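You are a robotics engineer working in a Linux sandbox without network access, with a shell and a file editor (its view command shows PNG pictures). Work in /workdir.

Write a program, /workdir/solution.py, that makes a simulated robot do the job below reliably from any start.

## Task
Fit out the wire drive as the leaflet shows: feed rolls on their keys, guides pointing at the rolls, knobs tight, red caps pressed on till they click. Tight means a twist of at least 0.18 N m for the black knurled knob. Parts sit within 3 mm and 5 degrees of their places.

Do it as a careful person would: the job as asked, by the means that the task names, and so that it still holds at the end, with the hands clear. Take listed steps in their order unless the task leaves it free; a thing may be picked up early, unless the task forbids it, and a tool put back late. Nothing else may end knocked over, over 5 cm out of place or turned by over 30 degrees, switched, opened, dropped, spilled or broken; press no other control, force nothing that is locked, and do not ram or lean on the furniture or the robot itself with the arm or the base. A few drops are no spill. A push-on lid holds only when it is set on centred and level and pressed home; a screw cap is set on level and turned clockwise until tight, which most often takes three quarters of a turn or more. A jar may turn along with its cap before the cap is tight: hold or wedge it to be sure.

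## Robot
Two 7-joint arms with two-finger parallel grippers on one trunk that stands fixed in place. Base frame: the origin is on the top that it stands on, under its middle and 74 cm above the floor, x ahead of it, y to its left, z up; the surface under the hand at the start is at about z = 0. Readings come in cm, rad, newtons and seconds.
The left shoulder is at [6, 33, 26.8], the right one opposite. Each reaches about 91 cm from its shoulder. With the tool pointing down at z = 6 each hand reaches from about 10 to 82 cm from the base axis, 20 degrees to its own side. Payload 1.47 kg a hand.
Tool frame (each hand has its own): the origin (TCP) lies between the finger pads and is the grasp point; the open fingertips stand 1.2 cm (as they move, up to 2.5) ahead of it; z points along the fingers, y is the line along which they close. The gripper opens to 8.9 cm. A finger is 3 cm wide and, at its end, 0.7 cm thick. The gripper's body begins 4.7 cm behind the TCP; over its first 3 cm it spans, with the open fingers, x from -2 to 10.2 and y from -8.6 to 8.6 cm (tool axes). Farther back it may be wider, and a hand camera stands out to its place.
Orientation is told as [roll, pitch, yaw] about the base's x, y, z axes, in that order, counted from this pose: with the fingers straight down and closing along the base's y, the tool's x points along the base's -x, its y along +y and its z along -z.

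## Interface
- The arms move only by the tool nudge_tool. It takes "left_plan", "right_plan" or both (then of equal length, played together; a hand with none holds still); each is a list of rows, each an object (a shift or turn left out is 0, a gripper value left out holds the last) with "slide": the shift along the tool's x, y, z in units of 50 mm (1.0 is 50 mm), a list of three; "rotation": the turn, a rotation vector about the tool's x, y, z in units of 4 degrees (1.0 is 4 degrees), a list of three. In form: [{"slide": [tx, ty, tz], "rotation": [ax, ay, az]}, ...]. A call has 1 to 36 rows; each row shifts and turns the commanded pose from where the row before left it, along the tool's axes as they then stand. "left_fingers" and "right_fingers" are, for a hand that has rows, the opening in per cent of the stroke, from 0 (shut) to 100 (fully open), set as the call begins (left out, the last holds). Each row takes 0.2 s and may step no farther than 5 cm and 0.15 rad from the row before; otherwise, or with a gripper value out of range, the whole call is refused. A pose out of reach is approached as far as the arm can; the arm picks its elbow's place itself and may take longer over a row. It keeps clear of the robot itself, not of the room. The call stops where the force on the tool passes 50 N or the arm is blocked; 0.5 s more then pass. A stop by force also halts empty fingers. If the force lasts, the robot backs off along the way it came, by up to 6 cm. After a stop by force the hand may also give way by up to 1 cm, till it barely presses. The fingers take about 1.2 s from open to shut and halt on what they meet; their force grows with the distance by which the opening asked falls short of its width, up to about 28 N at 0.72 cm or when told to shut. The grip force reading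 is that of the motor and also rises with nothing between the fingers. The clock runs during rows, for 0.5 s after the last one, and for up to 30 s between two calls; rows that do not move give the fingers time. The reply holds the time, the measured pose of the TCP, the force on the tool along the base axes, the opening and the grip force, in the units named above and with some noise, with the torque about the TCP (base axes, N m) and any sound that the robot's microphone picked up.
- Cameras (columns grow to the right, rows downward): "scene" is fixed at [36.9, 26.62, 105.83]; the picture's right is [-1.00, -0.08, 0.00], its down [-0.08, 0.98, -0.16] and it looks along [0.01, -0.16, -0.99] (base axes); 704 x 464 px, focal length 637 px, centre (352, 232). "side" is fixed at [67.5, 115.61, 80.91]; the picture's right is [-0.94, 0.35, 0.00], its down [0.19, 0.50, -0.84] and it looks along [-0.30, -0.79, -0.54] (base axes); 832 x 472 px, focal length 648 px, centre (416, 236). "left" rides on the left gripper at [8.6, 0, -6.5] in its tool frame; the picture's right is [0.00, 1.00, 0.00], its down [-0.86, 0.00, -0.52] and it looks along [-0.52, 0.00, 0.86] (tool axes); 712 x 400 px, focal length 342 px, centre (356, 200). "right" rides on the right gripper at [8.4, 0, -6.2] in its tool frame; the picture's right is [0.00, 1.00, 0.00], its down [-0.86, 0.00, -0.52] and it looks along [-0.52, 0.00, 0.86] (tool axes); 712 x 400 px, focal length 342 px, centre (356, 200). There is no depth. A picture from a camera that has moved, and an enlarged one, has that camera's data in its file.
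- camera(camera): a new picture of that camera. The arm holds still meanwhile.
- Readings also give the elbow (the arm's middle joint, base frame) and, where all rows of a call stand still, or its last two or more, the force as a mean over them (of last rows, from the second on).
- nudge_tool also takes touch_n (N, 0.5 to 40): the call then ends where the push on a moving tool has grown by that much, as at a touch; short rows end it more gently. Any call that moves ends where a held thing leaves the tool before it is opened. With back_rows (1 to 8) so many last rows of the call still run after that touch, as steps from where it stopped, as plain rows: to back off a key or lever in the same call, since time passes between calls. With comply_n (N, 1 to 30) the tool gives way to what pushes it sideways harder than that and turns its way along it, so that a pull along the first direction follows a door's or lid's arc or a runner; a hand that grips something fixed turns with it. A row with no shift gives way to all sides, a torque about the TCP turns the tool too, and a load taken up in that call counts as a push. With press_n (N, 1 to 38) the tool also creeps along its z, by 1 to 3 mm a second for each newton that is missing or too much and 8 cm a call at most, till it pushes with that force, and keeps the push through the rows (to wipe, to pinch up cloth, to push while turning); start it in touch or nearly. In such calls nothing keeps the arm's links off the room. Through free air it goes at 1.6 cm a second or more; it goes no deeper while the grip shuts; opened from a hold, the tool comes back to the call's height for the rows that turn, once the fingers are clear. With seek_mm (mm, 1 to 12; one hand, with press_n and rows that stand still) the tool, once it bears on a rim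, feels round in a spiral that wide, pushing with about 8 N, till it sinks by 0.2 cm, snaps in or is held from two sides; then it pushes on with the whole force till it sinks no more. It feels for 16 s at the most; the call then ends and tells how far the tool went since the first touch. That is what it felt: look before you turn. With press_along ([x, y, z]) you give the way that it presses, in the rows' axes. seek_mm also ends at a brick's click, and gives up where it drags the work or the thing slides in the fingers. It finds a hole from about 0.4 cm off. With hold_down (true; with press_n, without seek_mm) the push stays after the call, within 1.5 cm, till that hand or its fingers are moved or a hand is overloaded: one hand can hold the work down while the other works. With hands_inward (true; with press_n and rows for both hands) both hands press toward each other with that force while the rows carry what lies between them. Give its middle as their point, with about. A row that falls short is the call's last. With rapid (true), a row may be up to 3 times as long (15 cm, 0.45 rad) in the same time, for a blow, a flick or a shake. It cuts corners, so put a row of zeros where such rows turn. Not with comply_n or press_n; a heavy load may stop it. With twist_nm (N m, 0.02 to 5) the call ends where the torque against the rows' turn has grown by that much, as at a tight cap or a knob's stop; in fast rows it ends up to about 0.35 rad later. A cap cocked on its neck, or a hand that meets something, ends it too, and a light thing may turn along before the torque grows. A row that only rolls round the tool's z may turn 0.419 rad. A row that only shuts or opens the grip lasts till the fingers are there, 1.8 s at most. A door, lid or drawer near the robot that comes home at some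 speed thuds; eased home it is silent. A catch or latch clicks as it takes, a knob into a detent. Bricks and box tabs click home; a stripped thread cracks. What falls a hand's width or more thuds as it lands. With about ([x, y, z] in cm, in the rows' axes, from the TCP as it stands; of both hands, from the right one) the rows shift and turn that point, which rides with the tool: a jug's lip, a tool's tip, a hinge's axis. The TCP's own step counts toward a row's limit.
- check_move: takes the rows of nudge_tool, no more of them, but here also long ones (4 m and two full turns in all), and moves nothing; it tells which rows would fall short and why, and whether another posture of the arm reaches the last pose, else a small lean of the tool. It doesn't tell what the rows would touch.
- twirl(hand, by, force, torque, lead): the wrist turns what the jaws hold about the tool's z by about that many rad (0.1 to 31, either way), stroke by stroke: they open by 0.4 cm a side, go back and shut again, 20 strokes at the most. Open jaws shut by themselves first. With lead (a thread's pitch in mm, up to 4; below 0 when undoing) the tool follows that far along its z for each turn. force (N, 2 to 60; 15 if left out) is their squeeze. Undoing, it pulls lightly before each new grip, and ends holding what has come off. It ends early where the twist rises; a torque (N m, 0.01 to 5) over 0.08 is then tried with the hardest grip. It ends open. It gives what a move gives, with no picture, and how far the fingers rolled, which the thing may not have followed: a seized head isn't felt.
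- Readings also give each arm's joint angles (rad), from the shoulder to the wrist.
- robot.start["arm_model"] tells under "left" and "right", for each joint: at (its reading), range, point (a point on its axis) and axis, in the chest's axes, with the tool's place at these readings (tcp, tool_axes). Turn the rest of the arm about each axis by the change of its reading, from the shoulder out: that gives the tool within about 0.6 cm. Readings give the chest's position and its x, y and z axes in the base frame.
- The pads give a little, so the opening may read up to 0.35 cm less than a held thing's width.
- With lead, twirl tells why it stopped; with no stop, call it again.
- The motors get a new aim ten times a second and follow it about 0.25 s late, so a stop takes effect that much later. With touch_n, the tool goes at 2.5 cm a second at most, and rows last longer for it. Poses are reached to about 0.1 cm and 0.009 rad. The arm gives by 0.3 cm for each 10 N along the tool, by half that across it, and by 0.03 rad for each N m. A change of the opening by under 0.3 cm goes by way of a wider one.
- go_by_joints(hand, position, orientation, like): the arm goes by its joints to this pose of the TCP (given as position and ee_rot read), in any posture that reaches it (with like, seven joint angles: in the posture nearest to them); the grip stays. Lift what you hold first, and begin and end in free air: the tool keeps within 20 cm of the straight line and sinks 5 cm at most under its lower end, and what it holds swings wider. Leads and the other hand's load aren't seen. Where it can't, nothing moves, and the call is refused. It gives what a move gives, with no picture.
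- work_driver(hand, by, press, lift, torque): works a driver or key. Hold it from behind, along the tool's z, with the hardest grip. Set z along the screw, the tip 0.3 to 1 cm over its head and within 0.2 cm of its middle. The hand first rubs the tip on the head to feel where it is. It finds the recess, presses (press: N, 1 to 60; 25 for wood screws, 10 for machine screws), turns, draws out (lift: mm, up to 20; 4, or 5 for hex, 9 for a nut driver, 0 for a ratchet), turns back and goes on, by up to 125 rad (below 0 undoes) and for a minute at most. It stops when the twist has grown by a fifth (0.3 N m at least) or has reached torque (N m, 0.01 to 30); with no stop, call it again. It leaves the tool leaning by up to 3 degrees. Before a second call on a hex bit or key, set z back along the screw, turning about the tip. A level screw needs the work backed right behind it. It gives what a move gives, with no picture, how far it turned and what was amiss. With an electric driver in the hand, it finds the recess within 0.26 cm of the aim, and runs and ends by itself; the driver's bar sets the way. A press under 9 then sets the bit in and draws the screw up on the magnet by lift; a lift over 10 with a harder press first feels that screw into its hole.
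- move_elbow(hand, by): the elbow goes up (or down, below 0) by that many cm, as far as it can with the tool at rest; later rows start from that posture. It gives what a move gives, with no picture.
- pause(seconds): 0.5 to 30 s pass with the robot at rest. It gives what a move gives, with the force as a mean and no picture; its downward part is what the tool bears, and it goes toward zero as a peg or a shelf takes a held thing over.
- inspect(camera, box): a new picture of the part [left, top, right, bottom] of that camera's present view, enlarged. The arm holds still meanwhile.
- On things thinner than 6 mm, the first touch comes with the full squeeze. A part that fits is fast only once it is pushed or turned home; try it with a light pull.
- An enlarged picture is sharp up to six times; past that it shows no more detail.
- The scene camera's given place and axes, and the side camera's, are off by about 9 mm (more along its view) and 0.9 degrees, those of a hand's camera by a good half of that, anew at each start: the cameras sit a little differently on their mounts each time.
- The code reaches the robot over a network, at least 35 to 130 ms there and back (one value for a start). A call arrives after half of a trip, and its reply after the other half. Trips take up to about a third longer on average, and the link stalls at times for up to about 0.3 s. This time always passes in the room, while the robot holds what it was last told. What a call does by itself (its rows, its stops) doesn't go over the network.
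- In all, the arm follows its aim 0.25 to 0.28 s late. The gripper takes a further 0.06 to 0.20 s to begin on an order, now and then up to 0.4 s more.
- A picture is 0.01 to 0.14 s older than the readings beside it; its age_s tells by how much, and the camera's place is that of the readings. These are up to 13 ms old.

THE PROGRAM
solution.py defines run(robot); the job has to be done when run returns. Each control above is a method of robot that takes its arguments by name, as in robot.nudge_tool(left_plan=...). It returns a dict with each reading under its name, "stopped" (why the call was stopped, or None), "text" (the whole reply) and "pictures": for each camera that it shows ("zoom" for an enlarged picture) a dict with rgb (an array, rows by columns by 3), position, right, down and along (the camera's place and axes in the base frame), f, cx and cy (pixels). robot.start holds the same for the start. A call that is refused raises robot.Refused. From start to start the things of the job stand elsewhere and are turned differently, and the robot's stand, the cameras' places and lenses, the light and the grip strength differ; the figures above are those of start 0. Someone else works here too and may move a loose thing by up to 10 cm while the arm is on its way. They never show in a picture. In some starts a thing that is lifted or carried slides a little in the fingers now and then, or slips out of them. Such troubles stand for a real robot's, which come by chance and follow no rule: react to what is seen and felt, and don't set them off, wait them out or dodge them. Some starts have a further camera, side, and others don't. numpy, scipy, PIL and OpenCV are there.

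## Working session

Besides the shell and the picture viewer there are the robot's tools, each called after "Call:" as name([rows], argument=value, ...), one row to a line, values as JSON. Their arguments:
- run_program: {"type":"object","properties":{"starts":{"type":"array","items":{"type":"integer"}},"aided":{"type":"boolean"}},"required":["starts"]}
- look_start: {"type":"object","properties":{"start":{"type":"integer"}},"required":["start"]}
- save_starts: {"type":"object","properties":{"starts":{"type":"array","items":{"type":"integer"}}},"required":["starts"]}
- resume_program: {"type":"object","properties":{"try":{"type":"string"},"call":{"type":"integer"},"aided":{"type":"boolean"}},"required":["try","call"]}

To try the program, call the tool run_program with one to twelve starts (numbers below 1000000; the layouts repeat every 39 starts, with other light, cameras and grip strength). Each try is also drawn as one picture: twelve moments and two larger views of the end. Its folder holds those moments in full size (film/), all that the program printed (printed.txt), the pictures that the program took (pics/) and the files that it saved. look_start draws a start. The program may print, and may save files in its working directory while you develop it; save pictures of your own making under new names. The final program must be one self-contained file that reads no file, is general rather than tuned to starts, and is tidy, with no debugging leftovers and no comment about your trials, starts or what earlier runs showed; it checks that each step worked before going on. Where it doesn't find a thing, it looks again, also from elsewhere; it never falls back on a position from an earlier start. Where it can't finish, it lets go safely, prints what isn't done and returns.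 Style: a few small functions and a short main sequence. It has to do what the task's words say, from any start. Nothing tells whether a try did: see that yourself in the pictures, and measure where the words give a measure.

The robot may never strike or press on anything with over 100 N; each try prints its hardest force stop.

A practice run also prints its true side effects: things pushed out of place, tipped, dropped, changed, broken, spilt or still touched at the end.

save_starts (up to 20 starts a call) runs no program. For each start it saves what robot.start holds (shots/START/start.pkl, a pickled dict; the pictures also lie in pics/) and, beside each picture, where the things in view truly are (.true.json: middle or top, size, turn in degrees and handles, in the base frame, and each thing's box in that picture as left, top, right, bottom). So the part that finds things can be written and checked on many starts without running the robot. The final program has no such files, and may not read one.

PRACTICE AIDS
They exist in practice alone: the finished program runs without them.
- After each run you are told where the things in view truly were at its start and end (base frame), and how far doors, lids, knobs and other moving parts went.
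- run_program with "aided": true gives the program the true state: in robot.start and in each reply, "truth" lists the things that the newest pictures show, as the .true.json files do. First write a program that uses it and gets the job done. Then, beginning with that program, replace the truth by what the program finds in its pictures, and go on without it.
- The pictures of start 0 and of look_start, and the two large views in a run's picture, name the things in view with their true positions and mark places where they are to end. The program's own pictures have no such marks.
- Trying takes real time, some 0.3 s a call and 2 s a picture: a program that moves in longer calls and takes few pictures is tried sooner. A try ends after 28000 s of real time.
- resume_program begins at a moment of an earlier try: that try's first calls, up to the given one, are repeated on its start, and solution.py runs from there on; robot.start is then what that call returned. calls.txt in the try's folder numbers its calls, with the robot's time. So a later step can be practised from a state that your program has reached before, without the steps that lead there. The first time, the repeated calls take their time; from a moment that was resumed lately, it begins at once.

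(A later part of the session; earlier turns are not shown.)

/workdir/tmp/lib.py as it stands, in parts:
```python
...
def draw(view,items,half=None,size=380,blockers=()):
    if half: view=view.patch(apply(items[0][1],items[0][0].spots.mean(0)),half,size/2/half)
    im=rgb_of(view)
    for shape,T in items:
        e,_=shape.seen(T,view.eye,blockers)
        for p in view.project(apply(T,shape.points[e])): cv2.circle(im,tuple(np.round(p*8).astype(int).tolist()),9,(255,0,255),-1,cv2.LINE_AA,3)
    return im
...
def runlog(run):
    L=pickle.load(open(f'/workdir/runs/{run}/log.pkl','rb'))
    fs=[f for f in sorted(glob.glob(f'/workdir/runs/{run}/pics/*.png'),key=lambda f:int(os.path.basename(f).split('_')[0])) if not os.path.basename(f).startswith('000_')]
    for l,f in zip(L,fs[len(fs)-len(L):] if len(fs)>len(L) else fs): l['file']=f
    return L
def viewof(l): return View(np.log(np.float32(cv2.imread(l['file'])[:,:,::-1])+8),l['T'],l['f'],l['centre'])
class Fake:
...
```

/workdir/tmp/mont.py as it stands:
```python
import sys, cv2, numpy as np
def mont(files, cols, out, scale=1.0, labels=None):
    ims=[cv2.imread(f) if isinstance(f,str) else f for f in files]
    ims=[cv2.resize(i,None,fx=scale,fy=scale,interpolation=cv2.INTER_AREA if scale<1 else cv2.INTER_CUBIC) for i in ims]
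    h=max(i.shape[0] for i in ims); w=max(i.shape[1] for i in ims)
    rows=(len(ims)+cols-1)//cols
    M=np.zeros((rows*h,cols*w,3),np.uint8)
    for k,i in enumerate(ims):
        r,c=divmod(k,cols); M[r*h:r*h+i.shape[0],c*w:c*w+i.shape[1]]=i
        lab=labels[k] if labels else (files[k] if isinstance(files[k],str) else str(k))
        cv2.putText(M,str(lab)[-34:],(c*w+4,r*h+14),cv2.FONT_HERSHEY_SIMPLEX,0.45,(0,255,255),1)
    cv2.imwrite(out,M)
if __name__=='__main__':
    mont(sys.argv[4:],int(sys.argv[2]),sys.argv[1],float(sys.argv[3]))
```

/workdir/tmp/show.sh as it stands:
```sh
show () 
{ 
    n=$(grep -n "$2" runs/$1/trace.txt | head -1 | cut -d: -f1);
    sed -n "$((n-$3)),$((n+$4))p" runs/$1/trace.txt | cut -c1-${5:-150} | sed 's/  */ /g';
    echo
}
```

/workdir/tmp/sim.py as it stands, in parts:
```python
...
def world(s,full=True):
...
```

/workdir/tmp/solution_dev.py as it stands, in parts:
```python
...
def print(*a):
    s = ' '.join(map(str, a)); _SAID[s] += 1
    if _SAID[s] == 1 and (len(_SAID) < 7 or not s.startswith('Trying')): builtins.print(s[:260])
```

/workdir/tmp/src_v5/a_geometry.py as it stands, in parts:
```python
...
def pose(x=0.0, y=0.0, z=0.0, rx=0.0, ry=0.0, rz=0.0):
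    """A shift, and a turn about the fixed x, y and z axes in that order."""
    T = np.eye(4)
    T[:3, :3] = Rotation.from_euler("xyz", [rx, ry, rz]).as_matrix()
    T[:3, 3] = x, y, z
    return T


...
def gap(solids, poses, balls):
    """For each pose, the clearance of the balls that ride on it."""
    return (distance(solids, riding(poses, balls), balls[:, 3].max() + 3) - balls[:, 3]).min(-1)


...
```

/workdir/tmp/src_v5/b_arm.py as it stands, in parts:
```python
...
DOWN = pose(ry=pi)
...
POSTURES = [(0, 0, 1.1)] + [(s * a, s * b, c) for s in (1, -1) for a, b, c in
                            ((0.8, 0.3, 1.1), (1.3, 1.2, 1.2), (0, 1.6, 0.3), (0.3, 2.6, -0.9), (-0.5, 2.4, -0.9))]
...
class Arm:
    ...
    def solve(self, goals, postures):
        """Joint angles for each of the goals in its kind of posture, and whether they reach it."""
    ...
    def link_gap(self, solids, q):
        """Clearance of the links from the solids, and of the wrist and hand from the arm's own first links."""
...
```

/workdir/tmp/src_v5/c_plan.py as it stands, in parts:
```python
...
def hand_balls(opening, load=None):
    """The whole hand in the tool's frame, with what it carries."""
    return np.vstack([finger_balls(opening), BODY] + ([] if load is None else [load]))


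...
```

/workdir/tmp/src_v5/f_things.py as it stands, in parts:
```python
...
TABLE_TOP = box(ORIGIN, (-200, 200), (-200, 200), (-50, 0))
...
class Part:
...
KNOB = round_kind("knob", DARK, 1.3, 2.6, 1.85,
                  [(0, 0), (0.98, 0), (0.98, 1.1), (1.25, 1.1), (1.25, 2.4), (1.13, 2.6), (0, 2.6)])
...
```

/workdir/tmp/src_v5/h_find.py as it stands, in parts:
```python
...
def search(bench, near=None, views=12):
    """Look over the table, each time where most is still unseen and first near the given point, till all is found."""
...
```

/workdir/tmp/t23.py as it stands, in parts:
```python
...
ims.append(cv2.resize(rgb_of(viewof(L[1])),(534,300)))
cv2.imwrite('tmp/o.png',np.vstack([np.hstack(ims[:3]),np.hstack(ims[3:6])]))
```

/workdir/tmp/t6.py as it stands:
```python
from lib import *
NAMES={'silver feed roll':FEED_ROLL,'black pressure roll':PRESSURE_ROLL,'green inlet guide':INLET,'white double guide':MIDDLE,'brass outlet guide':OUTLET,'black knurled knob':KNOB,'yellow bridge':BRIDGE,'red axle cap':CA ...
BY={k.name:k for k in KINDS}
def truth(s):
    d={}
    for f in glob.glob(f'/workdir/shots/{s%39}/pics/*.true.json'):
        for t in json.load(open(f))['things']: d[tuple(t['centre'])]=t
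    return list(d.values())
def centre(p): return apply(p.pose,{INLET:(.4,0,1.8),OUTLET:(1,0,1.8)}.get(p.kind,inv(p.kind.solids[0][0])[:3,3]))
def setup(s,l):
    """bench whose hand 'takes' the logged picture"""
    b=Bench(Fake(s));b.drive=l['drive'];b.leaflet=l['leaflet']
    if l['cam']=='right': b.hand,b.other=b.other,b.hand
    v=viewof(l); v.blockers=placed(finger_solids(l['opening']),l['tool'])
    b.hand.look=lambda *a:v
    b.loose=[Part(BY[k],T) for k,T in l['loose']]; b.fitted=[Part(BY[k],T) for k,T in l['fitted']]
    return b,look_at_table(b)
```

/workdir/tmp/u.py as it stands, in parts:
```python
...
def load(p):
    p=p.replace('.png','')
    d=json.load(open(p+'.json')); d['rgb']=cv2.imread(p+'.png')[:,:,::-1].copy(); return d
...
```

View /workdir/runs/026_start7/film.png

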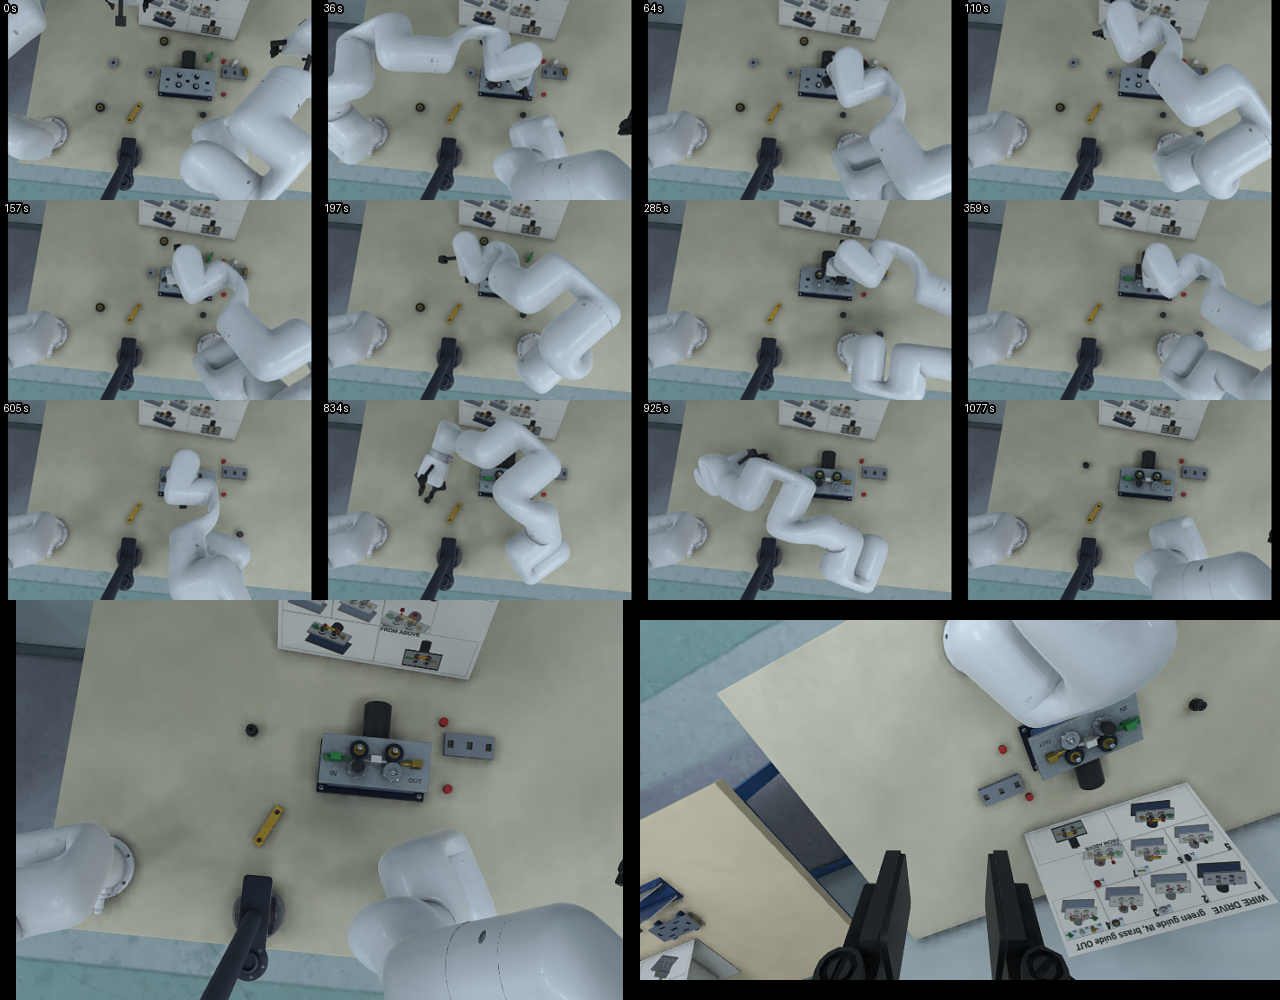

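```bash
cd /workdir; grep -n "#" runs/026_start22/trace.txt | grep -v "held\|slid\|seated\|halving\|REFUSED" | sed -n '/===== 7/,$p' | cut -c1-190 | sed 's/  */ /g' | head -64
```

```text
397: # ===== 7 knob
398: # plan right 4.049 [ 23.728 -37.146 3.895 -180. 0. -120. ] [-3.4 -1.9 1.48 0. 0. -0. ]
405: # measured 0.814 [ 23.765 -37.114 0. 0. 0. 0. ] was [ 23.728 -37.146 0. 0. 0. 0. ] ['true', [23.8, -37.1, 1.3], -171.0, 0]
425: # lowered [-0.015 0.034 0.77 0. 0. -0.059]
427: # twirled [-0.008 -0.025 0.34 0.353 -0.535 49.213]
429: # twirled [ 0.008 0.002 0.19 -0.088 -0.611 38.272]
431: # twirled [ 0.013 0.042 0.15 0.302 0.752 -137.682]
435: # ===== 8 knob
436: # plan right 8.669 [ 9.946 -18.767 3.625 180. 29.794 75. ] [-26. -6. -7.8 0. 0. 54.014]
443: # measured 0.802 [ 9.682 -19.739 0. 0. 0. 0. ] was [ 9.683 -19.749 0. 0. 0. 0. ] ['true', [9.7, -19.7, 1.3], -94.0, 0]
459: # lowered [-0.044 -0.132 -0.032 0.136 0.067 -0.054]
463: # plan right 2.713 [ 20.379 5.969 3.895 180. 0. 54.279] [ 3.4 -1.9 1.48 0. 0. -90. ]
469: # measured 0.814 [ 20.315 5.931 0. 0. 0. -35.721] was [ 20.379 5.969 0. 0. 0. -35.721] ['true', [20.3, 5.9, 1.3], -130.0, 0]
490: # lowered [ 0.004 -0.013 0.64 0. 0. -0.138]
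492: # twirled [ 0.025 0.014 0.4 0.172 -0.172 127.813]
494: # twirled [ 0.037 -0.002 0.31 -0.115 0.229 135.319]
496: # twirled [ 0.03 0.032 0.05 0.115 -0.286 135.261]
498: # twirled [ 0.067 0.038 -0.01 0. -0.115 127.699]
500: # twirled [ 0.057 0.035 -0.01 0.229 -0.057 127.527]
502: # twirled [ 0.064 0.039 -0.01 0.516 0. 127.814]
508: # FAILED the knob did not screw down
526: # lowered [ 0.023 -0.035 -0.34 0.229 -0.229 -0.207]
530: # plan right 2.500 [ 20.379 5.969 3.895 -180. 0. -150. ] [ 3.4 -1.9 1.48 0. 0. 30. ]
536: # measured 0.779 [ 20.388 5.998 0. 0. 0. 120. ] was [ 20.379 5.969 0. 0. 0. 120. ] ['true', [20.4, 6.0, 1.3], -3.0, 0]
558: # lowered [-0.025 0.006 0.63 -0.115 0. 0.021]
560: # twirled [-0.038 -0.038 0.52 0. 0.286 7.642]
562: # twirled [-0.001 0.005 0.32 -0.115 -0.172 15.434]
564: # twirled [ 0.088 -0.016 0.16 0.286 0.115 7.929]
566: # twirled [-0.008 0.04 0.161 0.917 -0.516 15.311]
568: # twirled [-0.005 -0.055 0.1 0.917 0. 7.642]
570: # twirled [ 0.018 -0.098 -0.069 0.917 -0.573 7.804]
577: # FAILED the knob did not screw down
594: # lowered [-0.039 0.03 -0.05 -0. -0.115 -0.206]
598: # plan right 2.501 [ 20.379 5.969 3.895 -180. 0. -150. ] [ 3.4 -1.9 1.48 0. 0. 30. ]
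604: # measured 0.756 [ 20.348 5.939 0. 0. 0. 120. ] was [ 20.379 5.969 0. 0. 0. 120. ] ['true', [20.3, 5.9, 1.3], 18.0, 0]
626: # lowered [-0.032 -0.015 0.64 -0.172 0.115 -0.036]
628: # twirled [ 0.005 -0.105 0.55 0. 0.115 7.756]
630: # twirled [-0.014 -0.016 0.55 0.516 0.115 7.757]
632: # twirled [-0.029 0.049 0.54 0.516 0.401 7.244]
634: # twirled [-0.047 0.087 0.54 0.573 0.63 6.731]
636: # twirled [-0.047 0.087 0.53 0.573 0.63 6.731]
638: # twirled [-0.052 0.078 0.52 0.573 0.63 6.731]
642: # FAILED the right hand did not arrive (stopped in row 3 (right hand): the force on the tool changed by as much as was asked; the commanded pose now lies on the row's line, as far al
677: # found knob [ 32.389 -14.043 1.3 90. 0. 4.096] 0.718
683: # measured 0.836 [ 31.838 -14.624 1.3 90. 0. -0.689] was [ 32.389 -14.043 1.3 90. 0. 4.096] ['true', [24.6, -16.6, 10.6], 79.0, 0]
684: # FAILED the knob lies where the hands cannot get at it
749: # found knob [ 25.189 -31.182 0. 0. 0. 0. ] 0.754
753: # FAILED the knob lies where the hands cannot get at it
790: # found knob [22.098 -8.748 0. 0. 0. 0. ] 0.671
791: # plan left 8.538 [ 21.813 -7.685 3.895 180. 0. 105. ] [-26. 16. -7.8 0. 0. 94.935]
798: # measured 0.000 [21.798 -9.498 0. 0. 0. 0. ] was [22.098 -8.748 0. 0. 0. 0. ] ['true', [24.6, -16.6, 10.6], 79.0, 0]
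799: # FAILED the knob is not where it was seen
826: # found knob [ 33.117 -23.116 0. 0. 0. 0. ] 0.776
830: # FAILED the knob lies where the hands cannot get at it
845: # found knob [ 29.464 -31.107 2.6 180. 0. 0. ] 0.747
849: # FAILED the knob lies where the hands cannot get at it
864: # found knob [ 32.76 -17.949 2.6 180. 0. 0. ] 0.665
868: # FAILED the knob lies where the hands cannot get at it
953: # FAILED the knob lies where the hands cannot get at it
```

```bash
cd /workdir; grep -n "#" runs/026_start64/trace.txt | grep -v "held\|slid\|seated\|halving\|REFUSED" | sed -n '/===== 8/,$p' | cut -c1-190 | sed 's/  */ /g' | head -30; echo;  grep -n "#" runs/026_start3/trace.txt | grep -v "held\|slid\|seated\|halving\|REFUSED" | sed -n '/===== 7/,/===== 9/p' | cut -c1-190 | sed 's/  */ /g' | head -30; grep "found knob" runs/026_start3/trace.txt runs/026_start64/trace.txt | head -8 | cut -c1-150
```

```text
444: # ===== 8 knob
448: # FAILED the knob lies where the hands cannot get at it
575: # found knob [ 23.705 -31.182 2.6 180. 0. 0. ] 0.726
579: # FAILED the knob lies where the hands cannot get at it
627: # found knob [ 32.078 -9.975 2.6 180. 0. 0. ] 0.773
631: # FAILED the knob lies where the hands cannot get at it
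664: # found knob [ 23.107 -31.514 1.3 90. 0. -86.111] 0.692
668: # FAILED the knob lies where the hands cannot get at it
809: # FAILED the knob lies where the hands cannot get at it
935: # FAILED the knob lies where the hands cannot get at it
968: # found knob [27.649 -8.721 0. 0. 0. 0. ] 0.694
972: # FAILED the knob lies where the hands cannot get at it
1004: # found knob [ 29.422 -32.431 1.3 90. 0. 129.005] 0.726
1013: # measured 0.000 [ 29.572 -31.381 1.3 90. 0. 129.005] was [ 29.422 -32.431 1.3 90. 0. 129.005] ['true', [15.7, -32.0, 1.3], 143.0, 0]
1014: # FAILED the knob is not where it was seen
1038: # found knob [ 32.206 -30.564 0. 0. 0. 0. ] 0.772
1039: # plan right 5.754 [ 32.206 -30.564 3.895 180. 0. -30. ] [ 3.4 -1.9 1.48 0. 0. 30. ]
1047: # measured 0.000 [ 31.756 -30.114 0. 0. 0. 0. ] was [ 32.206 -30.564 0. 0. 0. 0. ] ['true', [15.7, -32.0, 1.3], 143.0, 0]
1048: # FAILED the knob is not where it was seen
1054: # found knob [ 39.458 -21.787 0. 0. 0. 0. ] 0.647
1058: # FAILED the knob lies where the hands cannot get at it
1125: # found knob [ 36.826 -23.768 1.3 90. -0. 140.949] 0.646
1129: # FAILED the knob lies where the hands cannot get at it
1160: # Trying another way: there is no clear way for the left arm
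1167: # found knob [23.599 -8.908 0. 0. 0. 0. ] 0.656
1171: # FAILED the knob lies where the hands cannot get at it

336: # ===== 7 knob
337: # plan right 3.333 [ 29.494 -5.328 3.895 180. 0. 75. ] [ -3.4 -1.9 1.48 0. 0. -75. ]
344: # measured 0.000 [29.344 -5.478 0. 0. 0. 0. ] was [29.494 -5.328 0. 0. 0. 0. ] ['true', [44.0, -35.4, 1.3], 51.0, 0]
345: # FAILED the knob is not where it was seen
351: # found knob [ 33.357 -10.203 1.3 90. -0. 126.5 ] 0.674
352: # plan right 0.988 [ 43.983 -35.354 3.895 180. 0. 90. ] [-3.4 -1.9 1.48 0. 0. 90. ]
359: # measured 0.843 [ 43.996 -35.375 0. 0. 0. 0. ] was [ 43.983 -35.354 0. 0. 0. 0. ] ['true', [44.0, -35.4, 1.3], 51.0, 0]
374: # lowered [ 0.042 0.012 0.61 -0. -0.115 -0.158]
376: # twirled [ 0.011 0.064 0.22 -0.172 -0.63 59.145]
378: # twirled [ 0.013 0.006 -0.04 -0.286 0.286 58.626]
380: # twirled [ 0.042 -0.046 0.05 0.401 0.286 -153.261]
384: # ===== 8 knob
389: # FAILED the knob lies where the hands cannot get at it
410: # found knob [ 54.059 -42.503 0. 0. 0. 0. ] 0.722
411: # plan right 1.101 [ 54.059 -42.503 3.895 180. 0. 135. ] [ 3.4 -1.9 1.48 0. 0. 45. ]
424: # measured 0.000 [ 54.359 -42.653 0. 0. 0. 0. ] was [ 54.059 -42.503 0. 0. 0. 0. ] ['true', [46.2, -43.9, 1.3], -154.0, 0]
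425: # FAILED the knob is not where it was seen
430: # found knob [ 46.124 -43.859 0. 0. 0. 0. ] 0.870
431: # plan right 0.855 [ 46.124 -43.859 3.895 180. 0. -45. ] [ 3.4 -1.9 1.48 0. 0. 45. ]
437: # measured 0.747 [ 46.207 -43.913 0. 0. 0. 0. ] was [ 46.124 -43.859 0. 0. 0. 0. ] ['true', [46.2, -43.9, 1.3], -154.0, 0]
451: # lowered [ 0.017 -0. 0.62 0.081 -0.081 0.037]
453: # twirled [ 0.033 0.032 0.4 -0.446 0.122 -130.827]
455: # twirled [ 0.055 0.032 0.21 0. 0.324 -131.341]
457: # twirled [ 0.032 0.042 0.08 0.243 -0.486 34.472]
461: # ===== 9 bridge
runs/026_start3/trace.txt:    # found knob [29.494 -5.328  0.     0.     0.     0.   ] 0.779
runs/026_start3/trace.txt:    # found knob [ 43.983 -35.354   0.      0.      0.      0.   ] 0.889
runs/026_start3/trace.txt:    # found knob [ 33.357 -10.203   1.3    90.     -0.    126.5  ] 0.674
runs/026_start3/trace.txt:    # found knob [ 54.059 -42.503   0.      0.      0.      0.   ] 0.722
runs/026_start3/trace.txt:    # found knob [ 46.124 -43.859   0.      0.      0.      0.   ] 0.870
runs/026_start64/trace.txt:    # found knob [ 20.902 -17.987   0.      0.      0.      0.   ] 0.705
runs/026_start64/trace.txt:    # found knob [ 15.667 -31.906   0.      0.      0.      0.   ] 0.833
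runs/026_start64/trace.txt:    # found knob [ 33.988 -22.985   0.      0.      0.      0.   ] 0.672
```

```bash
cd /workdir; sed -n '491,507p;627,642p' runs/026_start22/trace.txt | cut -c1-420 | sed 's/  */ /g' | grep -v "#"; echo;  sed -n '426,431p' runs/026_start22/trace.txt | cut -c1-420 | sed 's/  */ /g' | grep -v "#"; cat tmp/sim.py tmp/t11.py
```

```text
373 twirl {'by': 31, 'force': 25, 'torque': 0.26, 'lead': 1.0} 871.9 [24.59, -23.41, 13.64] [0.003, 0.003, -2.477] [0.4, -0.2, 0.4] 3.84 {'fingers rolled': '7.453', 'strokes': '10'}
374 twirl {'by': 31, 'force': 25, 'torque': 0.26, 'lead': 1.0} 931.7 [24.61, -23.4, 13.55] [-0.004, -0.002, -2.346] [0.6, 0.0, 0.6] 3.84 {'fingers rolled': '6.562', 'strokes': '8'}
375 twirl {'by': 31, 'force': 25, 'torque': 0.26, 'lead': 1.0} 998.1 [24.58, -23.42, 13.29] [0.005, 0.002, -2.347] [0.0, -0.4, 0.6] 3.84 {'fingers rolled': '6.597', 'strokes': '9'}
376 twirl {'by': 31, 'force': 25, 'torque': 0.26, 'lead': 1.0} 1042.9 [24.56, -23.43, 13.23] [0.002, 0.0, -2.479] [-2.4, 3.3, 0.3] 2.56 the arm has no room for the strokes {'fingers rolled': '2.862', 'strokes': '7'}
377 twirl {'by': 31, 'force': 25, 'torque': 0.26, 'lead': 1.0} 1071.7 [24.56, -23.44, 13.23] [0.001, 0.004, -2.482] [-1.4, 5.3, 0.1] 2.56 the arm has no room for the strokes {'fingers rolled': '0.035', 'strokes': '5'}
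378 twirl {'by': 31, 'force': 25, 'torque': 0.26, 'lead': 1.0} 1099.2 [24.54, -23.46, 13.23] [0.0, 0.009, -2.477] [-2.8, 5.5, 0.9] 2.56 the arm has no room for the strokes {'fingers rolled': '0.035', 'strokes': '5'}
379 twirl {'by': -31, 'force': 40, 'lead': -1.0} 1166.8 [24.58, -23.43, 13.42] [-0.016, 0.007, 2.932] [-0.3, -0.8, -0.3] 3.83 {'fingers rolled': '-17.977', 'strokes': '6'}
380 twirl {'by': -31, 'force': 40, 'lead': -1.0} 1200.8 [24.5, -23.36, 14.0] [-0.003, 0.01, -1.595] [-0.1, 0.2, 0.0] 2.55 it has come off its thread and is still held {'fingers rolled': '-8.029', 'strokes': '4'}
381 nudge {'right_fingers': 0.0} 1201.6 [24.5, -23.37, 14.0] [-0.003, 0.01, -1.595] [-0.9, 0.0, -0.9] 2.55 
382 nudge {'touch_n': 12} 1204.4 [24.62, -23.48, 18.54] [-0.003, 0.01, -1.595] [0.0, 0.4, -0.5] 2.55 
383 nudge 1205.3 [24.59, -23.51, 20.08] [-0.003, 0.01, -1.595] [-0.3, -0.5, 0.6] 2.55 
458 twirl {'by': 31, 'force': 25, 'torque': 0.26, 'lead': 1.0} 1826.4 [24.55, -23.46, 13.72] [-0.002, 0.0, -2.478] [-5.2, 5.2, -0.3] 2.59 the arm has no room for the strokes {'fingers rolled': '5.585', 'strokes': '7'}
459 twirl {'by': 31, 'force': 25, 'torque': 0.26, 'lead': 1.0} 1870.3 [24.59, -23.42, 13.72] [-0.002, 0.009, -2.478] [-1.8, 4.2, 0.1] 2.59 the arm has no room for the strokes {'fingers rolled': '2.827', 'strokes': '7'}
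460 twirl {'by': 31, 'force': 25, 'torque': 0.26, 'lead': 1.0} 1897.7 [24.65, -23.39, 13.71] [-0.007, 0.009, -2.487] [-2.7, 6.5, 0.3] 2.59 the arm has no room for the strokes {'fingers rolled': '0.035', 'strokes': '5'}
461 twirl {'by': 31, 'force': 25, 'torque': 0.26, 'lead': 1.0} 1925.2 [24.68, -23.37, 13.71] [-0.011, 0.01, -2.496] [0.0, 0.4, 1.0] 2.59 the arm has no room for the strokes {'fingers rolled': '0.035', 'strokes': '5'}
462 twirl {'by': 31, 'force': 25, 'torque': 0.26, 'lead': 1.0} 1950.2 [24.68, -23.37, 13.7] [-0.011, 0.01, -2.496] [0.0, 0.1, 0.2] 2.59 the arm has no room for the strokes {'fingers rolled': '0.035', 'strokes': '5'}
463 twirl {'by': 31, 'force': 25, 'torque': 0.26, 'lead': 1.0} 1977.4 [24.67, -23.37, 13.69] [-0.011, 0.01, -2.496] [-1.5, -0.2, -0.2] 2.59 the arm has no room for the strokes {'fingers rolled': '0.035', 'strokes': '5'}
464 twirl {'by': -31, 'force': 40, 'lead': -1.0} 1980.6 [24.67, -23.37, 13.69] [-0.011, 0.01, -2.496] [1.2, -0.1, 0.2] 2.59 the arm has no room for the strokes {'fingers rolled': '0.0', 'strokes': '3'}
465 nudge {'right_fingers': 0.0} 1981.4 [24.67, -23.37, 13.69] [-0.011, 0.01, -2.496] [-1.0, 0.5, 0.2] 2.59 
466 nudge {'touch_n': 12} 1982.5 [24.67, -23.37, 13.69] [-0.011, 0.01, -2.496] [0.9, 0.4, 0.1] 2.59 stopped in row 3 (right hand): the force on the tool changed by as much as was asked; the commanded pose now lies on the row's line, as far along as t 

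327 twirl {'by': 31, 'force': 25, 'torque': 0.26, 'lead': 1.0} 644.2 [24.54, -16.59, 13.45] [-0.005, -0.01, 0.34] [-0.5, 0.3, 0.1] 3.85 {'fingers rolled': '21.118', 'strokes': '7'}
328 twirl {'by': 31, 'force': 25, 'torque': 0.26, 'lead': 1.0} 707.0 [24.59, -16.58, 13.3] [-0.01, -0.004, 0.149] [0.4, 0.4, 0.4] 3.85 {'fingers rolled': '15.882', 'strokes': '6'}
329 twirl {'by': 31, 'force': 25, 'torque': 0.26, 'lead': 1.0} 730.4 [24.58, -16.58, 13.26] [0.014, 0.002, -2.922] [-0.3, 1.3, -0.3] 3.86 the twist at the wrist rose to the torque asked for {'fingers rolled': '0.716', 'strokes': '2'}
from t6 import *
DR=pickle.load(open('/workdir/tmp/drives2.pkl','rb'))
def setq(h,q,opening=None):
    T=h.forward(q); r=dict(h.reply); n=h.name
    r[n+'_joint angles']=q; r[n+'_position']=T[:3,3]; r[n+'_ee_rot']=Rotation.from_matrix((T@DOWN)[:3,:3]).as_euler('xyz')
    if opening is not None: r[n+'_width']=opening
    h.reply=r
SW=[]
Arm.swing=lambda s,q:(setq(s,q),SW.append(s.tool),True)[2]
Arm.nudge=lambda s,*a,**k:None
def part_of(t,side=1):
    k=NAMES[t['name']]; rest=k.rests[0] if t['tilt']<10 else k.rests[side]
    c={INLET:(.4,0,1.8),OUTLET:(1,0,1.8)}.get(k,inv(k.solids[0][0])[:3,3])
    T=pose(rz=np.radians(t['yaw']))@rest
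    return Part(k,pose(*(np.array(t['centre'])-apply(T,c)))@T)
def world(s,full=True):
    b=Bench(Fake(s)); b.drive=DR[s][0]
    b.hand,b.other=sorted((b.hand,b.other),key=lambda h:apart(h.foot,b.drive))
    b.change_hands(); b.change_hands(); SW.clear()
    if full:
        T=[t for t in truth(s) if t['name']=='leaflet']
        b.leaflet=pose(*T[0]['centre'][:2],rz=np.radians(T[0]['yaw']))@pose(y=-9.65) if T else b.drive@pose(0,19,-PLATE)
        b.loose=[part_of(t,DR[s][2].get(t['name'],1)) for t in truth(s) if t['name']!='leaflet']
    return b
from sim import *
from multiprocessing import Pool
def work(s):
    SW.clear(); b=world(s); near=b.hand; t0=time.time(); out=[]; rng=np.random.default_rng(s)
    for kind,seat in JOB:
        goal=b.drive@seat@pose(rz=rng.uniform(0,6.3)*(kind is FEED_ROLL))
        parts=[p for p in b.loose if p.kind is kind]
        if not parts: out.append('?'); b.fitted.append(Part(kind,goal)); continue
        txt=''; z=0; p=None
        for n in range(6):
          try:
            p,tr=choose(b,parts,goal)
            if not tr:
                if not plan_drag(b,p): b.change_hands()
                h=b.hand; w=plan_drag(b,p)
                if not w: txt+='[STUCK]'; break
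                tool,q,shift=w; setq(h,h.q,0); b.travel(q); p.pose=pose(*shift)@p.pose
                txt+="[drag]"; continue
            if tr.hand is not b.hand: b.change_hands()
            h=b.hand
            tilt=[np.degrees(np.arccos(np.clip(-(T@tr.grasp)[2,2],-1,1))) for T in (p.pose,tr.goal)]
            txt+='F'*(h is not near)+f'{tr.cost:.0f}'+('' if max(tilt)<1 else f"t{tilt[0]:.0f}" if abs(tilt[0]-tilt[1])<1 else f"t{tilt[0]:.0f}/{tilt[1]:.0f}")+'w'*int(tr.pick[5]<0)+'W'*int(tr.place[5]<0)
            setq(h,h.q,tr.width+PLAY); b.travel(tr.pick); b.loose.remove(p); h.hold=tr; SW.clear()
            try: b.travel(tr.place)
            except Failed: b.loose.append(p); raise
            finally: h.hold=None
            z=max([T[2,3] for T in SW]+[z])
            if on_drive(tr.goal): break
            p=Part(kind,tr.goal); b.loose.append(p); parts=[p]; txt+='>'
          except Failed as f: txt+=f'[{str(f)[:21]}]'
        out.append(txt+(f'^{z:.0f}' if z>30 else ''))
        if p in b.loose: b.loose.remove(p)
        b.fitted.append(Part(kind,goal))
    print(s,f'{time.time()-t0:.0f}s',' '.join(out),flush=True)
if __name__=='__main__':
    with Pool(2) as p: p.map(work,list(map(int,sys.argv[1:])) or list(DR),1)
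```

```bash
cd /workdir; export OMP_NUM_THREADS=1; sed -n '478,490p' runs/026_start22/trace.txt | cut -c1-200 | sed 's/  */ /g'; grep -n "^37[0-3]\b" runs/026_start22/calls.txt | cut -c1-400; grep "^36[0-9]" runs/026_start22/calls.txt | grep go_by | tail -1 | cut -c1-400; cat > tmp/t24.py <<'E'
from sim import *
b=world(22); h=b.hand; print(h.name,h.limits, Fake(22).start['arm_model']['right']['range'])
for yaw in np.arange(-3.14,3.2,0.33):
    T=pose(24.6,-23.4,13.5,rz=yaw)@DOWN
    q,ok=h.solve(T[None],[POSTURES[0]])
    print(round(yaw,2),q[0],ok[0],h.link_gap([TABLE_TOP],q)[0].round(1),gap(h.guard,T,hand_balls(3.8)).round(1))
E
python3 tmp/t24.py; grep -c "no room" runs/02[0-6]*/trace.txt | grep -v ":0"; grep -h "twirl {" runs/021_start13/trace.txt | cut -c1-250 | sed 's/  */ /g'
```

```text
365 go_by 795.2 [41.95, 3.33, 29.91] [-0.948, 0.279, 2.63] [0.2, 0.4, 0.2] 2.59 dq 0.14 
 # REFUSED go_by_joints it found no way there; nothing moved
 # halving [ 1.372 -0.276 -0.348 2.468 1.339 -0.2 -0.079] [ 1.461 -0.376 -0.501 2.483 1.787 -0.499 -0.198] [ 44.046 -8.701 27.518 -130.054 -5.874 -56.298]
366 go_by 796.4 [44.04, -2.55, 29.54] [-0.948, 0.187, 2.382] [0.4, -0.2, 0.6] 2.59 dq 0.07 
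367 go_by 797.4 [44.05, -8.72, 27.54] [-0.875, 0.106, 2.163] [-0.8, -0.6, -0.4] 2.59 dq 0.04 
368 go_by 799.2 [24.64, -23.43, 19.2] [0.0, 0.002, 1.573] [0.2, 0.0, -1.1] 2.59 dq 0.02 
369 nudge 800.1 [24.69, -23.5, 17.75] [0.0, 0.002, 1.573] [0.6, 0.2, -1.1] 2.59 
370 inspe pic 90
 # held 0.950 0 [-0.043 -0.006 0.037 0.032 0.154 -0.159] ['true', [24.7, -23.5, 15.1], 86.0, 0] [ 24.69 -23.484 15.09 ]
 # slid 0.016
371 nudge {'touch_n': 6} 801.6 [24.66, -23.45, 16.52] [-0.002, 0.002, 1.573] [0.6, 0.2, -0.3] 2.59 
372 nudge {'touch_n': 5} 806.2 [24.61, -23.42, 13.88] [0.0, 0.0, 1.573] [-0.2, 0.3, 0.1] 2.59 stopped in row 20 (right hand): the force on the tool changed by as much as was asked; the commanded pose 
 # lowered [ 0.004 -0.013 0.64 0. 0. -0.138]
370:370 800.2 s inspect
371:371 801.6 s nudge_tool
372:372 806.2 s nudge_tool
373:373 871.9 s twirl
368 799.2 s go_by_joints
right [[-2.984 -1.955 -2.984  0.4   -2.984 -1.588 -2.984]
 [ 2.984  1.989  2.984  2.92   2.984  2.6    2.984]] [[-3.05433, 3.05433], [-2.02458, 2.05949], [-3.05433, 3.05433], [-0.05236, 3.15905], [-3.05433, 3.05433], [-1.65806, 3.10669], [-3.05433, 3.05433]]
-3.14 [ 0.545 -0.936 -0.075  2.92  -0.07   1.061  0.531] False 2.7 3.0
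-2.81 [ 0.546 -0.936 -0.076  2.92  -0.071  1.061  0.202] False 2.7 3.0
-2.48 [ 0.547 -0.936 -0.076  2.92  -0.071  1.061 -0.128] False 2.7 3.0
-2.15 [ 0.546 -0.936 -0.076  2.92  -0.071  1.061 -0.458] False 2.7 3.0
-1.82 [ 0.545 -0.935 -0.075  2.92  -0.07   1.061 -0.789] False 2.7 3.0
-1.49 [ 0.544 -0.935 -0.073  2.92  -0.068  1.061 -1.12 ] False 2.7 3.0
-1.16 [ 0.541 -0.935 -0.07   2.92  -0.066  1.061 -1.452] False 2.7 3.0
-0.83 [ 0.539 -0.935 -0.068  2.92  -0.063  1.06  -1.784] False 2.7 3.0
-0.5 [ 0.537 -0.935 -0.065  2.92  -0.061  1.06  -2.115] False 2.7 3.0
-0.17 [ 0.535 -0.935 -0.063  2.92  -0.059  1.06  -2.447] False 2.7 3.0
0.16 [ 0.533 -0.935 -0.061  2.92  -0.057  1.06  -2.778] False 2.7 1.8
0.49 [ 0.533 -0.935 -0.06   2.92  -0.056  1.06  -3.109] False 2.7 1.0
0.82 [ 0.533 -0.935 -0.06   2.92  -0.056  1.061  2.844] False 2.7 2.0
1.15 [ 0.533 -0.935 -0.061  2.92  -0.057  1.061  2.515] False 2.7 3.0
1.48 [ 0.535 -0.936 -0.063  2.92  -0.059  1.061  2.186] False 2.7 3.0
1.81 [ 0.537 -0.936 -0.065  2.92  -0.061  1.061  1.857] False 2.7 3.0
2.14 [ 0.539 -0.936 -0.067  2.92  -0.063  1.061  1.529] False 2.7 3.0
2.47 [ 0.541 -0.936 -0.07   2.92  -0.065  1.061  1.201] False 2.7 3.0
2.8 [ 0.543 -0.936 -0.072  2.92  -0.068  1.061  0.873] False 2.7 3.0
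3.13 [ 0.545 -0.936 -0.074  2.92  -0.07   1.061  0.544] False 2.7 3.0
runs/026_start22/trace.txt:12
632 twirl {'by': 31, 'force': 25, 'torque': 0.26, 'lead': 1.0} 1358.0 [24.56, -21.56, 13.48] [0.004, 0.005, 2.601] [0.3, -0.1, -0.2] 3.86 {'fingers rolled': '18.85', 'strokes': '7'}
633 twirl {'by': 31, 'force': 25, 'torque': 0.26, 'lead': 1.0} 1420.6 [24.65, -21.62, 13.09] [0.001, -0.007, 2.587] [-0.1, 0.1, 0.4] 3.86 {'fingers rolled': '15.708', 'strokes': '6'}
634 twirl {'by': 31, 'force': 25, 'torque': 0.26, 'lead': 1.0} 1454.6 [24.62, -21.58, 13.02] [-0.006, 0.009, -0.855] [0.8, -0.3, 0.1] 3.86 the twist at the wrist rose to the torque asked for {'fingers rolled': '3.211', 'strokes': '4'}
686 twirl {'by': 31, 'force': 25, 'torque': 0.26, 'lead': 1.0} 1621.6 [24.52, -28.4, 13.57] [0.007, 0.009, -2.796] [0.2, 0.0, 0.4] 3.86 {'fingers rolled': '15.882', 'strokes': '6'}
687 twirl {'by': 31, 'force': 25, 'torque': 0.26, 'lead': 1.0} 1684.8 [24.62, -28.3, 13.3] [-0.007, 0.002, -2.636] [0.0, -0.1, -0.5] 3.86 {'fingers rolled': '15.533', 'strokes': '6'}
688 twirl {'by': 31, 'force': 25, 'torque': 0.26, 'lead': 1.0} 1731.0 [24.61, -28.38, 13.26] [0.007, 0.007, 1.153] [-0.6, 0.7, -0.3] 3.86 the twist at the wrist rose to the torque asked for {'fingers rolled': '6.423', 'strokes': '5'}
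```

```bash
cd /workdir; . tmp/show.sh; show 026_start9 "FAILED" 10 0 210; show 026_start22 "FAILED" 8 0 210; show 026_start24 "FAILED" 8 0 210; show 026_start23 "FAILED" 6 0 330; grep -n -B3 "the arm would\|out of reach" runs/026_start23/trace.txt | grep -v "^--" | tail -3 | cut -c1-100
```

```text
146 nudge 229.5 [13.27, -0.56, 8.72] [0.0, -0.002, -1.046] [0.8, -0.2, 0.2] 4.2 
147 camer pic 58
148 inspe pic 59
 # measured 0.938 [13.216 -0.49 0. 0. 0. 0. ] was [13.236 -0.568 0. 0. 0. 0. ] ['true', [13.2, -0.5, 0.6], -120.0, 0]
149 nudge {'touch_n': 5} 232.5 [13.12, -0.59, 3.95] [0.0, -0.002, -1.046] [-1.0, -1.0, -0.4] 4.2 
150 nudge {'touch_n': 4} 234.3 [13.15, -0.55, 2.71] [0.0, 0.0, -1.046] [-0.5, -0.5, 0.0] 4.2 
151 nudge {'left_fingers': 0.0} 235.9 [13.15, -0.56, 2.71] [0.0, -0.002, -1.046] [0.0, -0.5, 0.2] 0.0 
152 nudge {'left_fingers': 47.19} 237.5 [13.15, -0.56, 2.71] [0.0, -0.002, -1.046] [0.1, 0.3, 0.0] 4.14 
153 nudge {'touch_n': 12} 238.9 [13.17, -0.66, 3.97] [0.0, -0.002, -1.046] [-0.4, 1.0, 0.1] 4.14 
154 nudge 240.3 [13.13, -0.64, 8.75] [0.0, -0.002, -1.046] [-0.1, 0.2, -0.4] 4.14 
 # FAILED the fingers did not get the pressure roll

205 inspe pic 63
 # measured 0.977 [38.499 -4.31 0. 0. 0. 0. ] was [38.444 -4.319 0. 0. 0. 0. ] ['true', [38.5, -4.3, 0.6], -130.0, 0]
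206 nudge {'touch_n': 5} 351.5 [38.49, -4.36, 4.0] [0.002, -0.002, 3.14] [0.9, -0.8, -1.0] 4.26 
207 nudge {'touch_n': 4} 353.2 [38.49, -4.38, 2.75] [0.002, -0.002, 3.14] [0.0, 0.9, 1.0] 4.26 
208 nudge {'left_fingers': 0.0} 354.6 [38.49, -4.37, 2.76] [0.002, -0.002, 3.142] [-0.7, 0.2, -0.2] 0.0 
209 nudge {'left_fingers': 47.19} 356.2 [38.5, -4.37, 2.75] [0.002, -0.002, 3.142] [0.5, 0.1, -0.2] 4.16 
210 nudge {'touch_n': 12} 357.6 [38.57, -4.41, 4.04] [0.003, 0.0, 3.142] [-0.1, 0.6, 0.5] 4.16 
211 nudge 358.9 [38.47, -4.45, 8.77] [0.003, 0.0, 3.142] [0.5, 0.2, 0.5] 4.16 
 # FAILED the fingers did not get the pressure roll

 # measured 0.952 [ 5.922 -18.5 0. 0. 0. 176. ] was [ 5.924 -18.493 0. 0. 0. 176. ] ['true', [5.9, -18.5, 0.6], 175.0, 0]
 # keyway 0.042
97 nudge {'touch_n': 5} 166.5 [6.01, -18.45, 4.05] [0.002, 0.0, -2.426] [0.4, 0.7, 0.0] 4.17 
98 nudge {'touch_n': 4} 168.3 [5.97, -18.54, 2.73] [0.002, 0.0, -2.426] [1.0, -0.5, -0.8] 4.17 
99 nudge {'right_fingers': 0.0} 169.7 [5.96, -18.53, 2.73] [0.002, 0.0, -2.426] [0.5, 0.2, -0.2] 0.02 
100 nudge {'right_fingers': 47.19} 171.0 [5.96, -18.54, 2.72] [0.002, 0.0, -2.426] [-0.4, -1.0, -1.5] 4.24 
101 nudge {'touch_n': 12} 172.4 [5.98, -18.52, 4.01] [0.002, 0.0, -2.426] [0.8, 0.1, 0.8] 4.24 
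102 nudge 173.8 [5.97, -18.56, 8.77] [0.002, 0.0, -2.426] [0.0, -0.4, 0.2] 4.24 
 # FAILED the fingers did not get the feed roll

236 nudge {'touch_n': 5} 393.4 [39.99, -35.95, 6.45] [0.0, 0.248, 2.4] [0.6, -0.1, -0.9] 2.02 
237 nudge {'touch_n': 4} 395.2 [39.92, -36.05, 5.22] [0.0, 0.25, 2.4] [-0.3, -0.4, 0.1] 2.02 
238 nudge {'left_fingers': 0.0} 396.4 [39.92, -36.06, 5.23] [0.0, 0.25, 2.4] [0.3, -0.5, 0.1] 1.4 
239 nudge {'touch_n': 12} 397.8 [39.89, -36.02, 6.52] [0.0, 0.248, 2.4] [0.1, 0.5, -0.1] 1.4 
240 nudge 399.1 [38.98, -34.9, 10.19] [-0.002, 0.243, 2.4] [-2.7, 0.8, -14.7] 1.4 
241 nudge 400.1 [39.24, -35.45, 12.05] [0.002, 0.253, 2.4] [0.3, -0.6, -2.8] 1.4 
 # FAILED the left hand did not arrive (out of reach)

304-240 nudge  399.1 [38.98, -34.9, 10.19] [-0.002, 0.243, 2.4] [-2.7, 0.8, -14.7] 1.4  
305-241 nudge  400.1 [39.24, -35.45, 12.05] [0.002, 0.253, 2.4] [0.3, -0.6, -2.8] 1.4  
306:    # FAILED the left hand did not arrive (out of reach)
```

```bash
cd /workdir; export OMP_NUM_THREADS=1; cat > tmp/t25.py <<'E'
from lib import *
import re
ims=[]
for run in ['026_start3','026_start64','026_start22']:
    L=runlog(run); k=None; n=0
    for line in open(f'/workdir/runs/{run}/trace.txt'):
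        m=re.search(r'pic (\d+)',line)
        if m: k=int(m.group(1))
        if '# found knob' in line:
            p=np.array(re.search(r'\[(.*)\]',line).group(1).split(),float); T=pose(*p[:3],*np.radians(p[3:]))
            tr=[t for t in L[k]['truth'] or [] if 'knob' in t['name'] and norm(np.array(t['centre'])-Part(KNOB,T).middle)<1]
            if not tr and n<7:
                n+=1; im=draw(viewof(L[k]),[(KNOB.shape,T)],4,260); cv2.putText(im,f"{run[9:]} {k} {line.split()[-1]}",(3,14),0,0.5,(0,255,255)); ims.append(im[:260,:260])
while len(ims)%6: ims.append(ims[0]*0)
cv2.imwrite('tmp/o.png',np.vstack([np.hstack(ims[i:i+6]) for i in range(0,len(ims),6)]))
E
python3 tmp/t25.py
```

```text
(no output)
```

View /workdir/tmp/o.png

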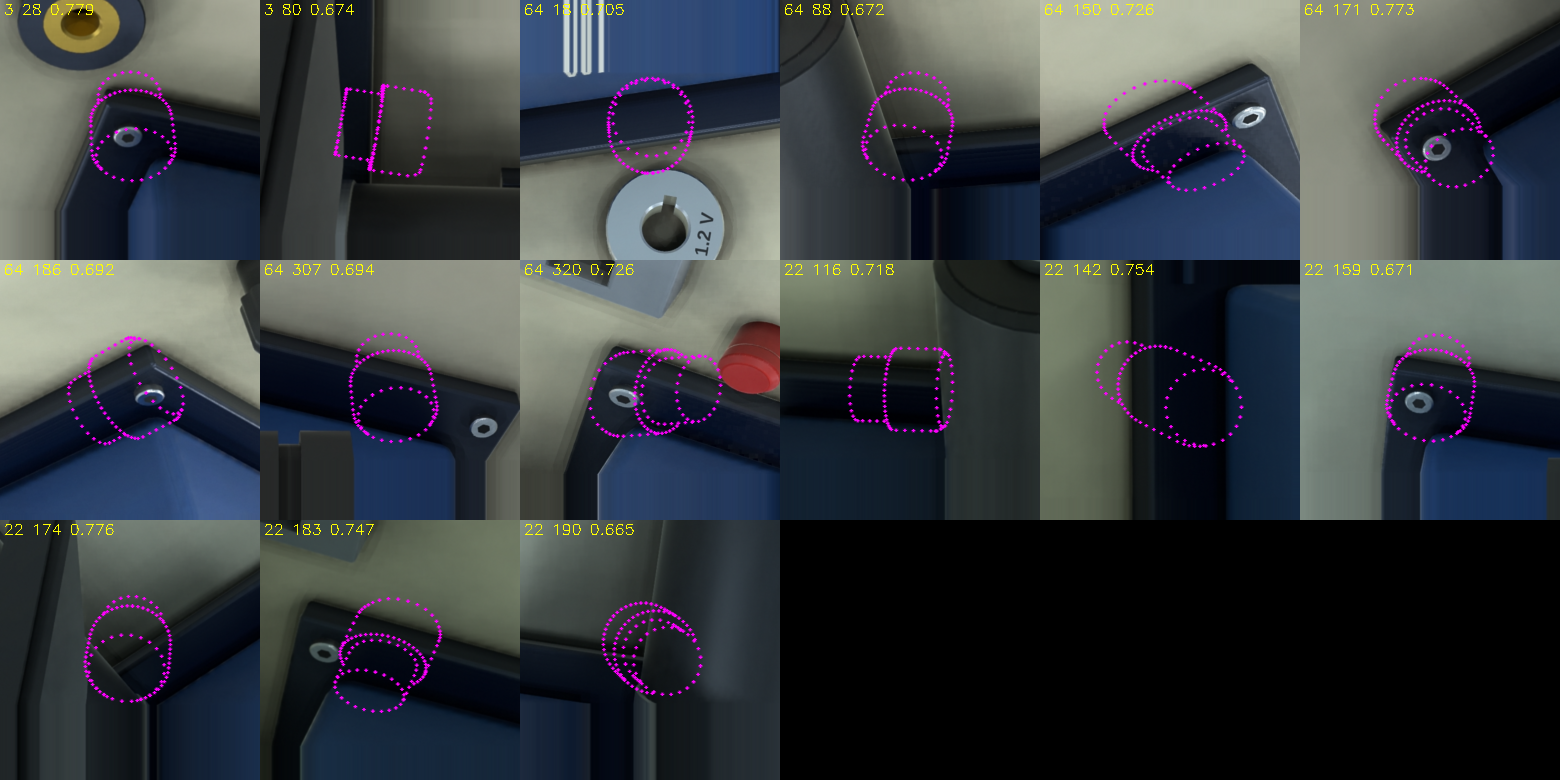

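```bash
cd /workdir; export OMP_NUM_THREADS=1; cat tmp/t6.py | head -30; cat tmp/t20.py | head -50; python3 - <<'E'
import pickle
L=pickle.load(open('/workdir/runs/026_start3/log.pkl','rb'))
print([ (l['k'],l['tag']) for l in L][:40]); print(L[30]['truth'][:2])
E
du -sh runs; df -h /workdir | tail -1
```

```text
from lib import *
NAMES={'silver feed roll':FEED_ROLL,'black pressure roll':PRESSURE_ROLL,'green inlet guide':INLET,'white double guide':MIDDLE,'brass outlet guide':OUTLET,'black knurled knob':KNOB,'yellow bridge':BRIDGE,'red axle cap':CAP}
BY={k.name:k for k in KINDS}
def truth(s):
    d={}
    for f in glob.glob(f'/workdir/shots/{s%39}/pics/*.true.json'):
        for t in json.load(open(f))['things']: d[tuple(t['centre'])]=t
    return list(d.values())
def centre(p): return apply(p.pose,{INLET:(.4,0,1.8),OUTLET:(1,0,1.8)}.get(p.kind,inv(p.kind.solids[0][0])[:3,3]))
def setup(s,l):
    """bench whose hand 'takes' the logged picture"""
    b=Bench(Fake(s));b.drive=l['drive'];b.leaflet=l['leaflet']
    if l['cam']=='right': b.hand,b.other=b.other,b.hand
    v=viewof(l); v.blockers=placed(finger_solids(l['opening']),l['tool'])
    b.hand.look=lambda *a:v
    b.loose=[Part(BY[k],T) for k,T in l['loose']]; b.fitted=[Part(BY[k],T) for k,T in l['fitted']]
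    return b,look_at_table(b)
from lib import *
from multiprocessing import Pool
def work(run):
    out=[]
    for l in runlog(run):
        if l['tag']!='measure' or l['point'] is None: continue
        ts=[t for t in l['truth'] or [] if t['name']=='silver feed roll' and norm(t['centre']-l['point'])<.5 and t['tilt']<3]
        if not ts: continue
        v=viewof(l); v.blockers=placed(finger_solids(l['opening']),l['tool'])
        T=refine(v,FEED_ROLL.shape,pose(*l['point'][:2]),(0.5,0.5,0,0,0,0),reaches=(0.3,0.2,0.1,0.06)).pose
        out.append((run,l['k'],v.patch(T[:3,3]+(0,0,1.2),2.2,60),T,ts[0]['yaw']))
    return out
if __name__=='__main__':
    with Pool(2) as p: R=sum(p.map(work,[os.path.basename(r) for r in sorted(glob.glob('/workdir/runs/02[012]_*'))],1),[])
    pickle.dump([(r,k,(v.shade,v.T,v.f,v.centre),T,y) for r,k,v,T,y in R],open('/workdir/tmp/rolls.pkl','wb')); print(len(R))
    ims=[]
    for r,k,v,T,y in R[::3][:48]:
        P=np.stack([*np.meshgrid(span(2,.025),-span(2,.025)),np.full((161,161),1.19)],-1)
        ims.append(np.clip(np.exp(v.at(v.project(apply(T@pose(rz=np.radians(y)),P))))-8,0,255).astype(np.uint8)[:,:,::-1])
    while len(ims)%8: ims.append(ims[0]*0)
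    cv2.imwrite('/workdir/tmp/o.png',np.vstack([np.hstack(ims[i:i+8]) for i in range(0,len(ims),8)]))
[(0, 'find_drive'), (1, 'find_drive'), (2, 'calibrate'), (3, 'calibrate'), (4, 'calibrate'), (5, 'calibrate'), (6, 'calibrate'), (7, 'calibrate'), (8, 'calibrate'), (9, 'calibrate'), (10, 'calibrate'), (11, 'calibrate'), (12, 'calibrate'), (13, 'calibrate'), (14, 'find_leaflet'), (15, 'notice'), (16, 'notice'), (17, 'notice'), (18, 'notice'), (19, 'notice'), (20, 'notice'), (21, 'notice'), (22, 'notice'), (23, 'notice'), (24, 'notice'), (25, 'notice'), (26, 'notice'), (27, 'notice'), (28, 'notice'), (29, 'notice'), (30, 'notice'), (31, 'notice'), (32, 'notice'), (33, 'notice'), (34, 'notice'), (35, 'notice'), (36, 'notice'), (37, 'notice'), (38, 'notice'), (39, 'notice')]
[{'name': 'silver feed roll', 'centre': [14.1, 0.1, 0.6], 'size': [3.6, 3.6, 1.2], 'yaw': 49.0, 'tilt': 0, 'foot_top_z': [0.0, 1.2]}, {'name': 'black pressure roll', 'centre': [30.1, -1.1, 0.6], 'size': [3.6, 3.6, 1.2], 'yaw': 65.0, 'tilt': 0, 'foot_top_z': [0.0, 1.2]}]
2.6G	runs
/dev/vda        252G  4.3G   77G   6% /
```

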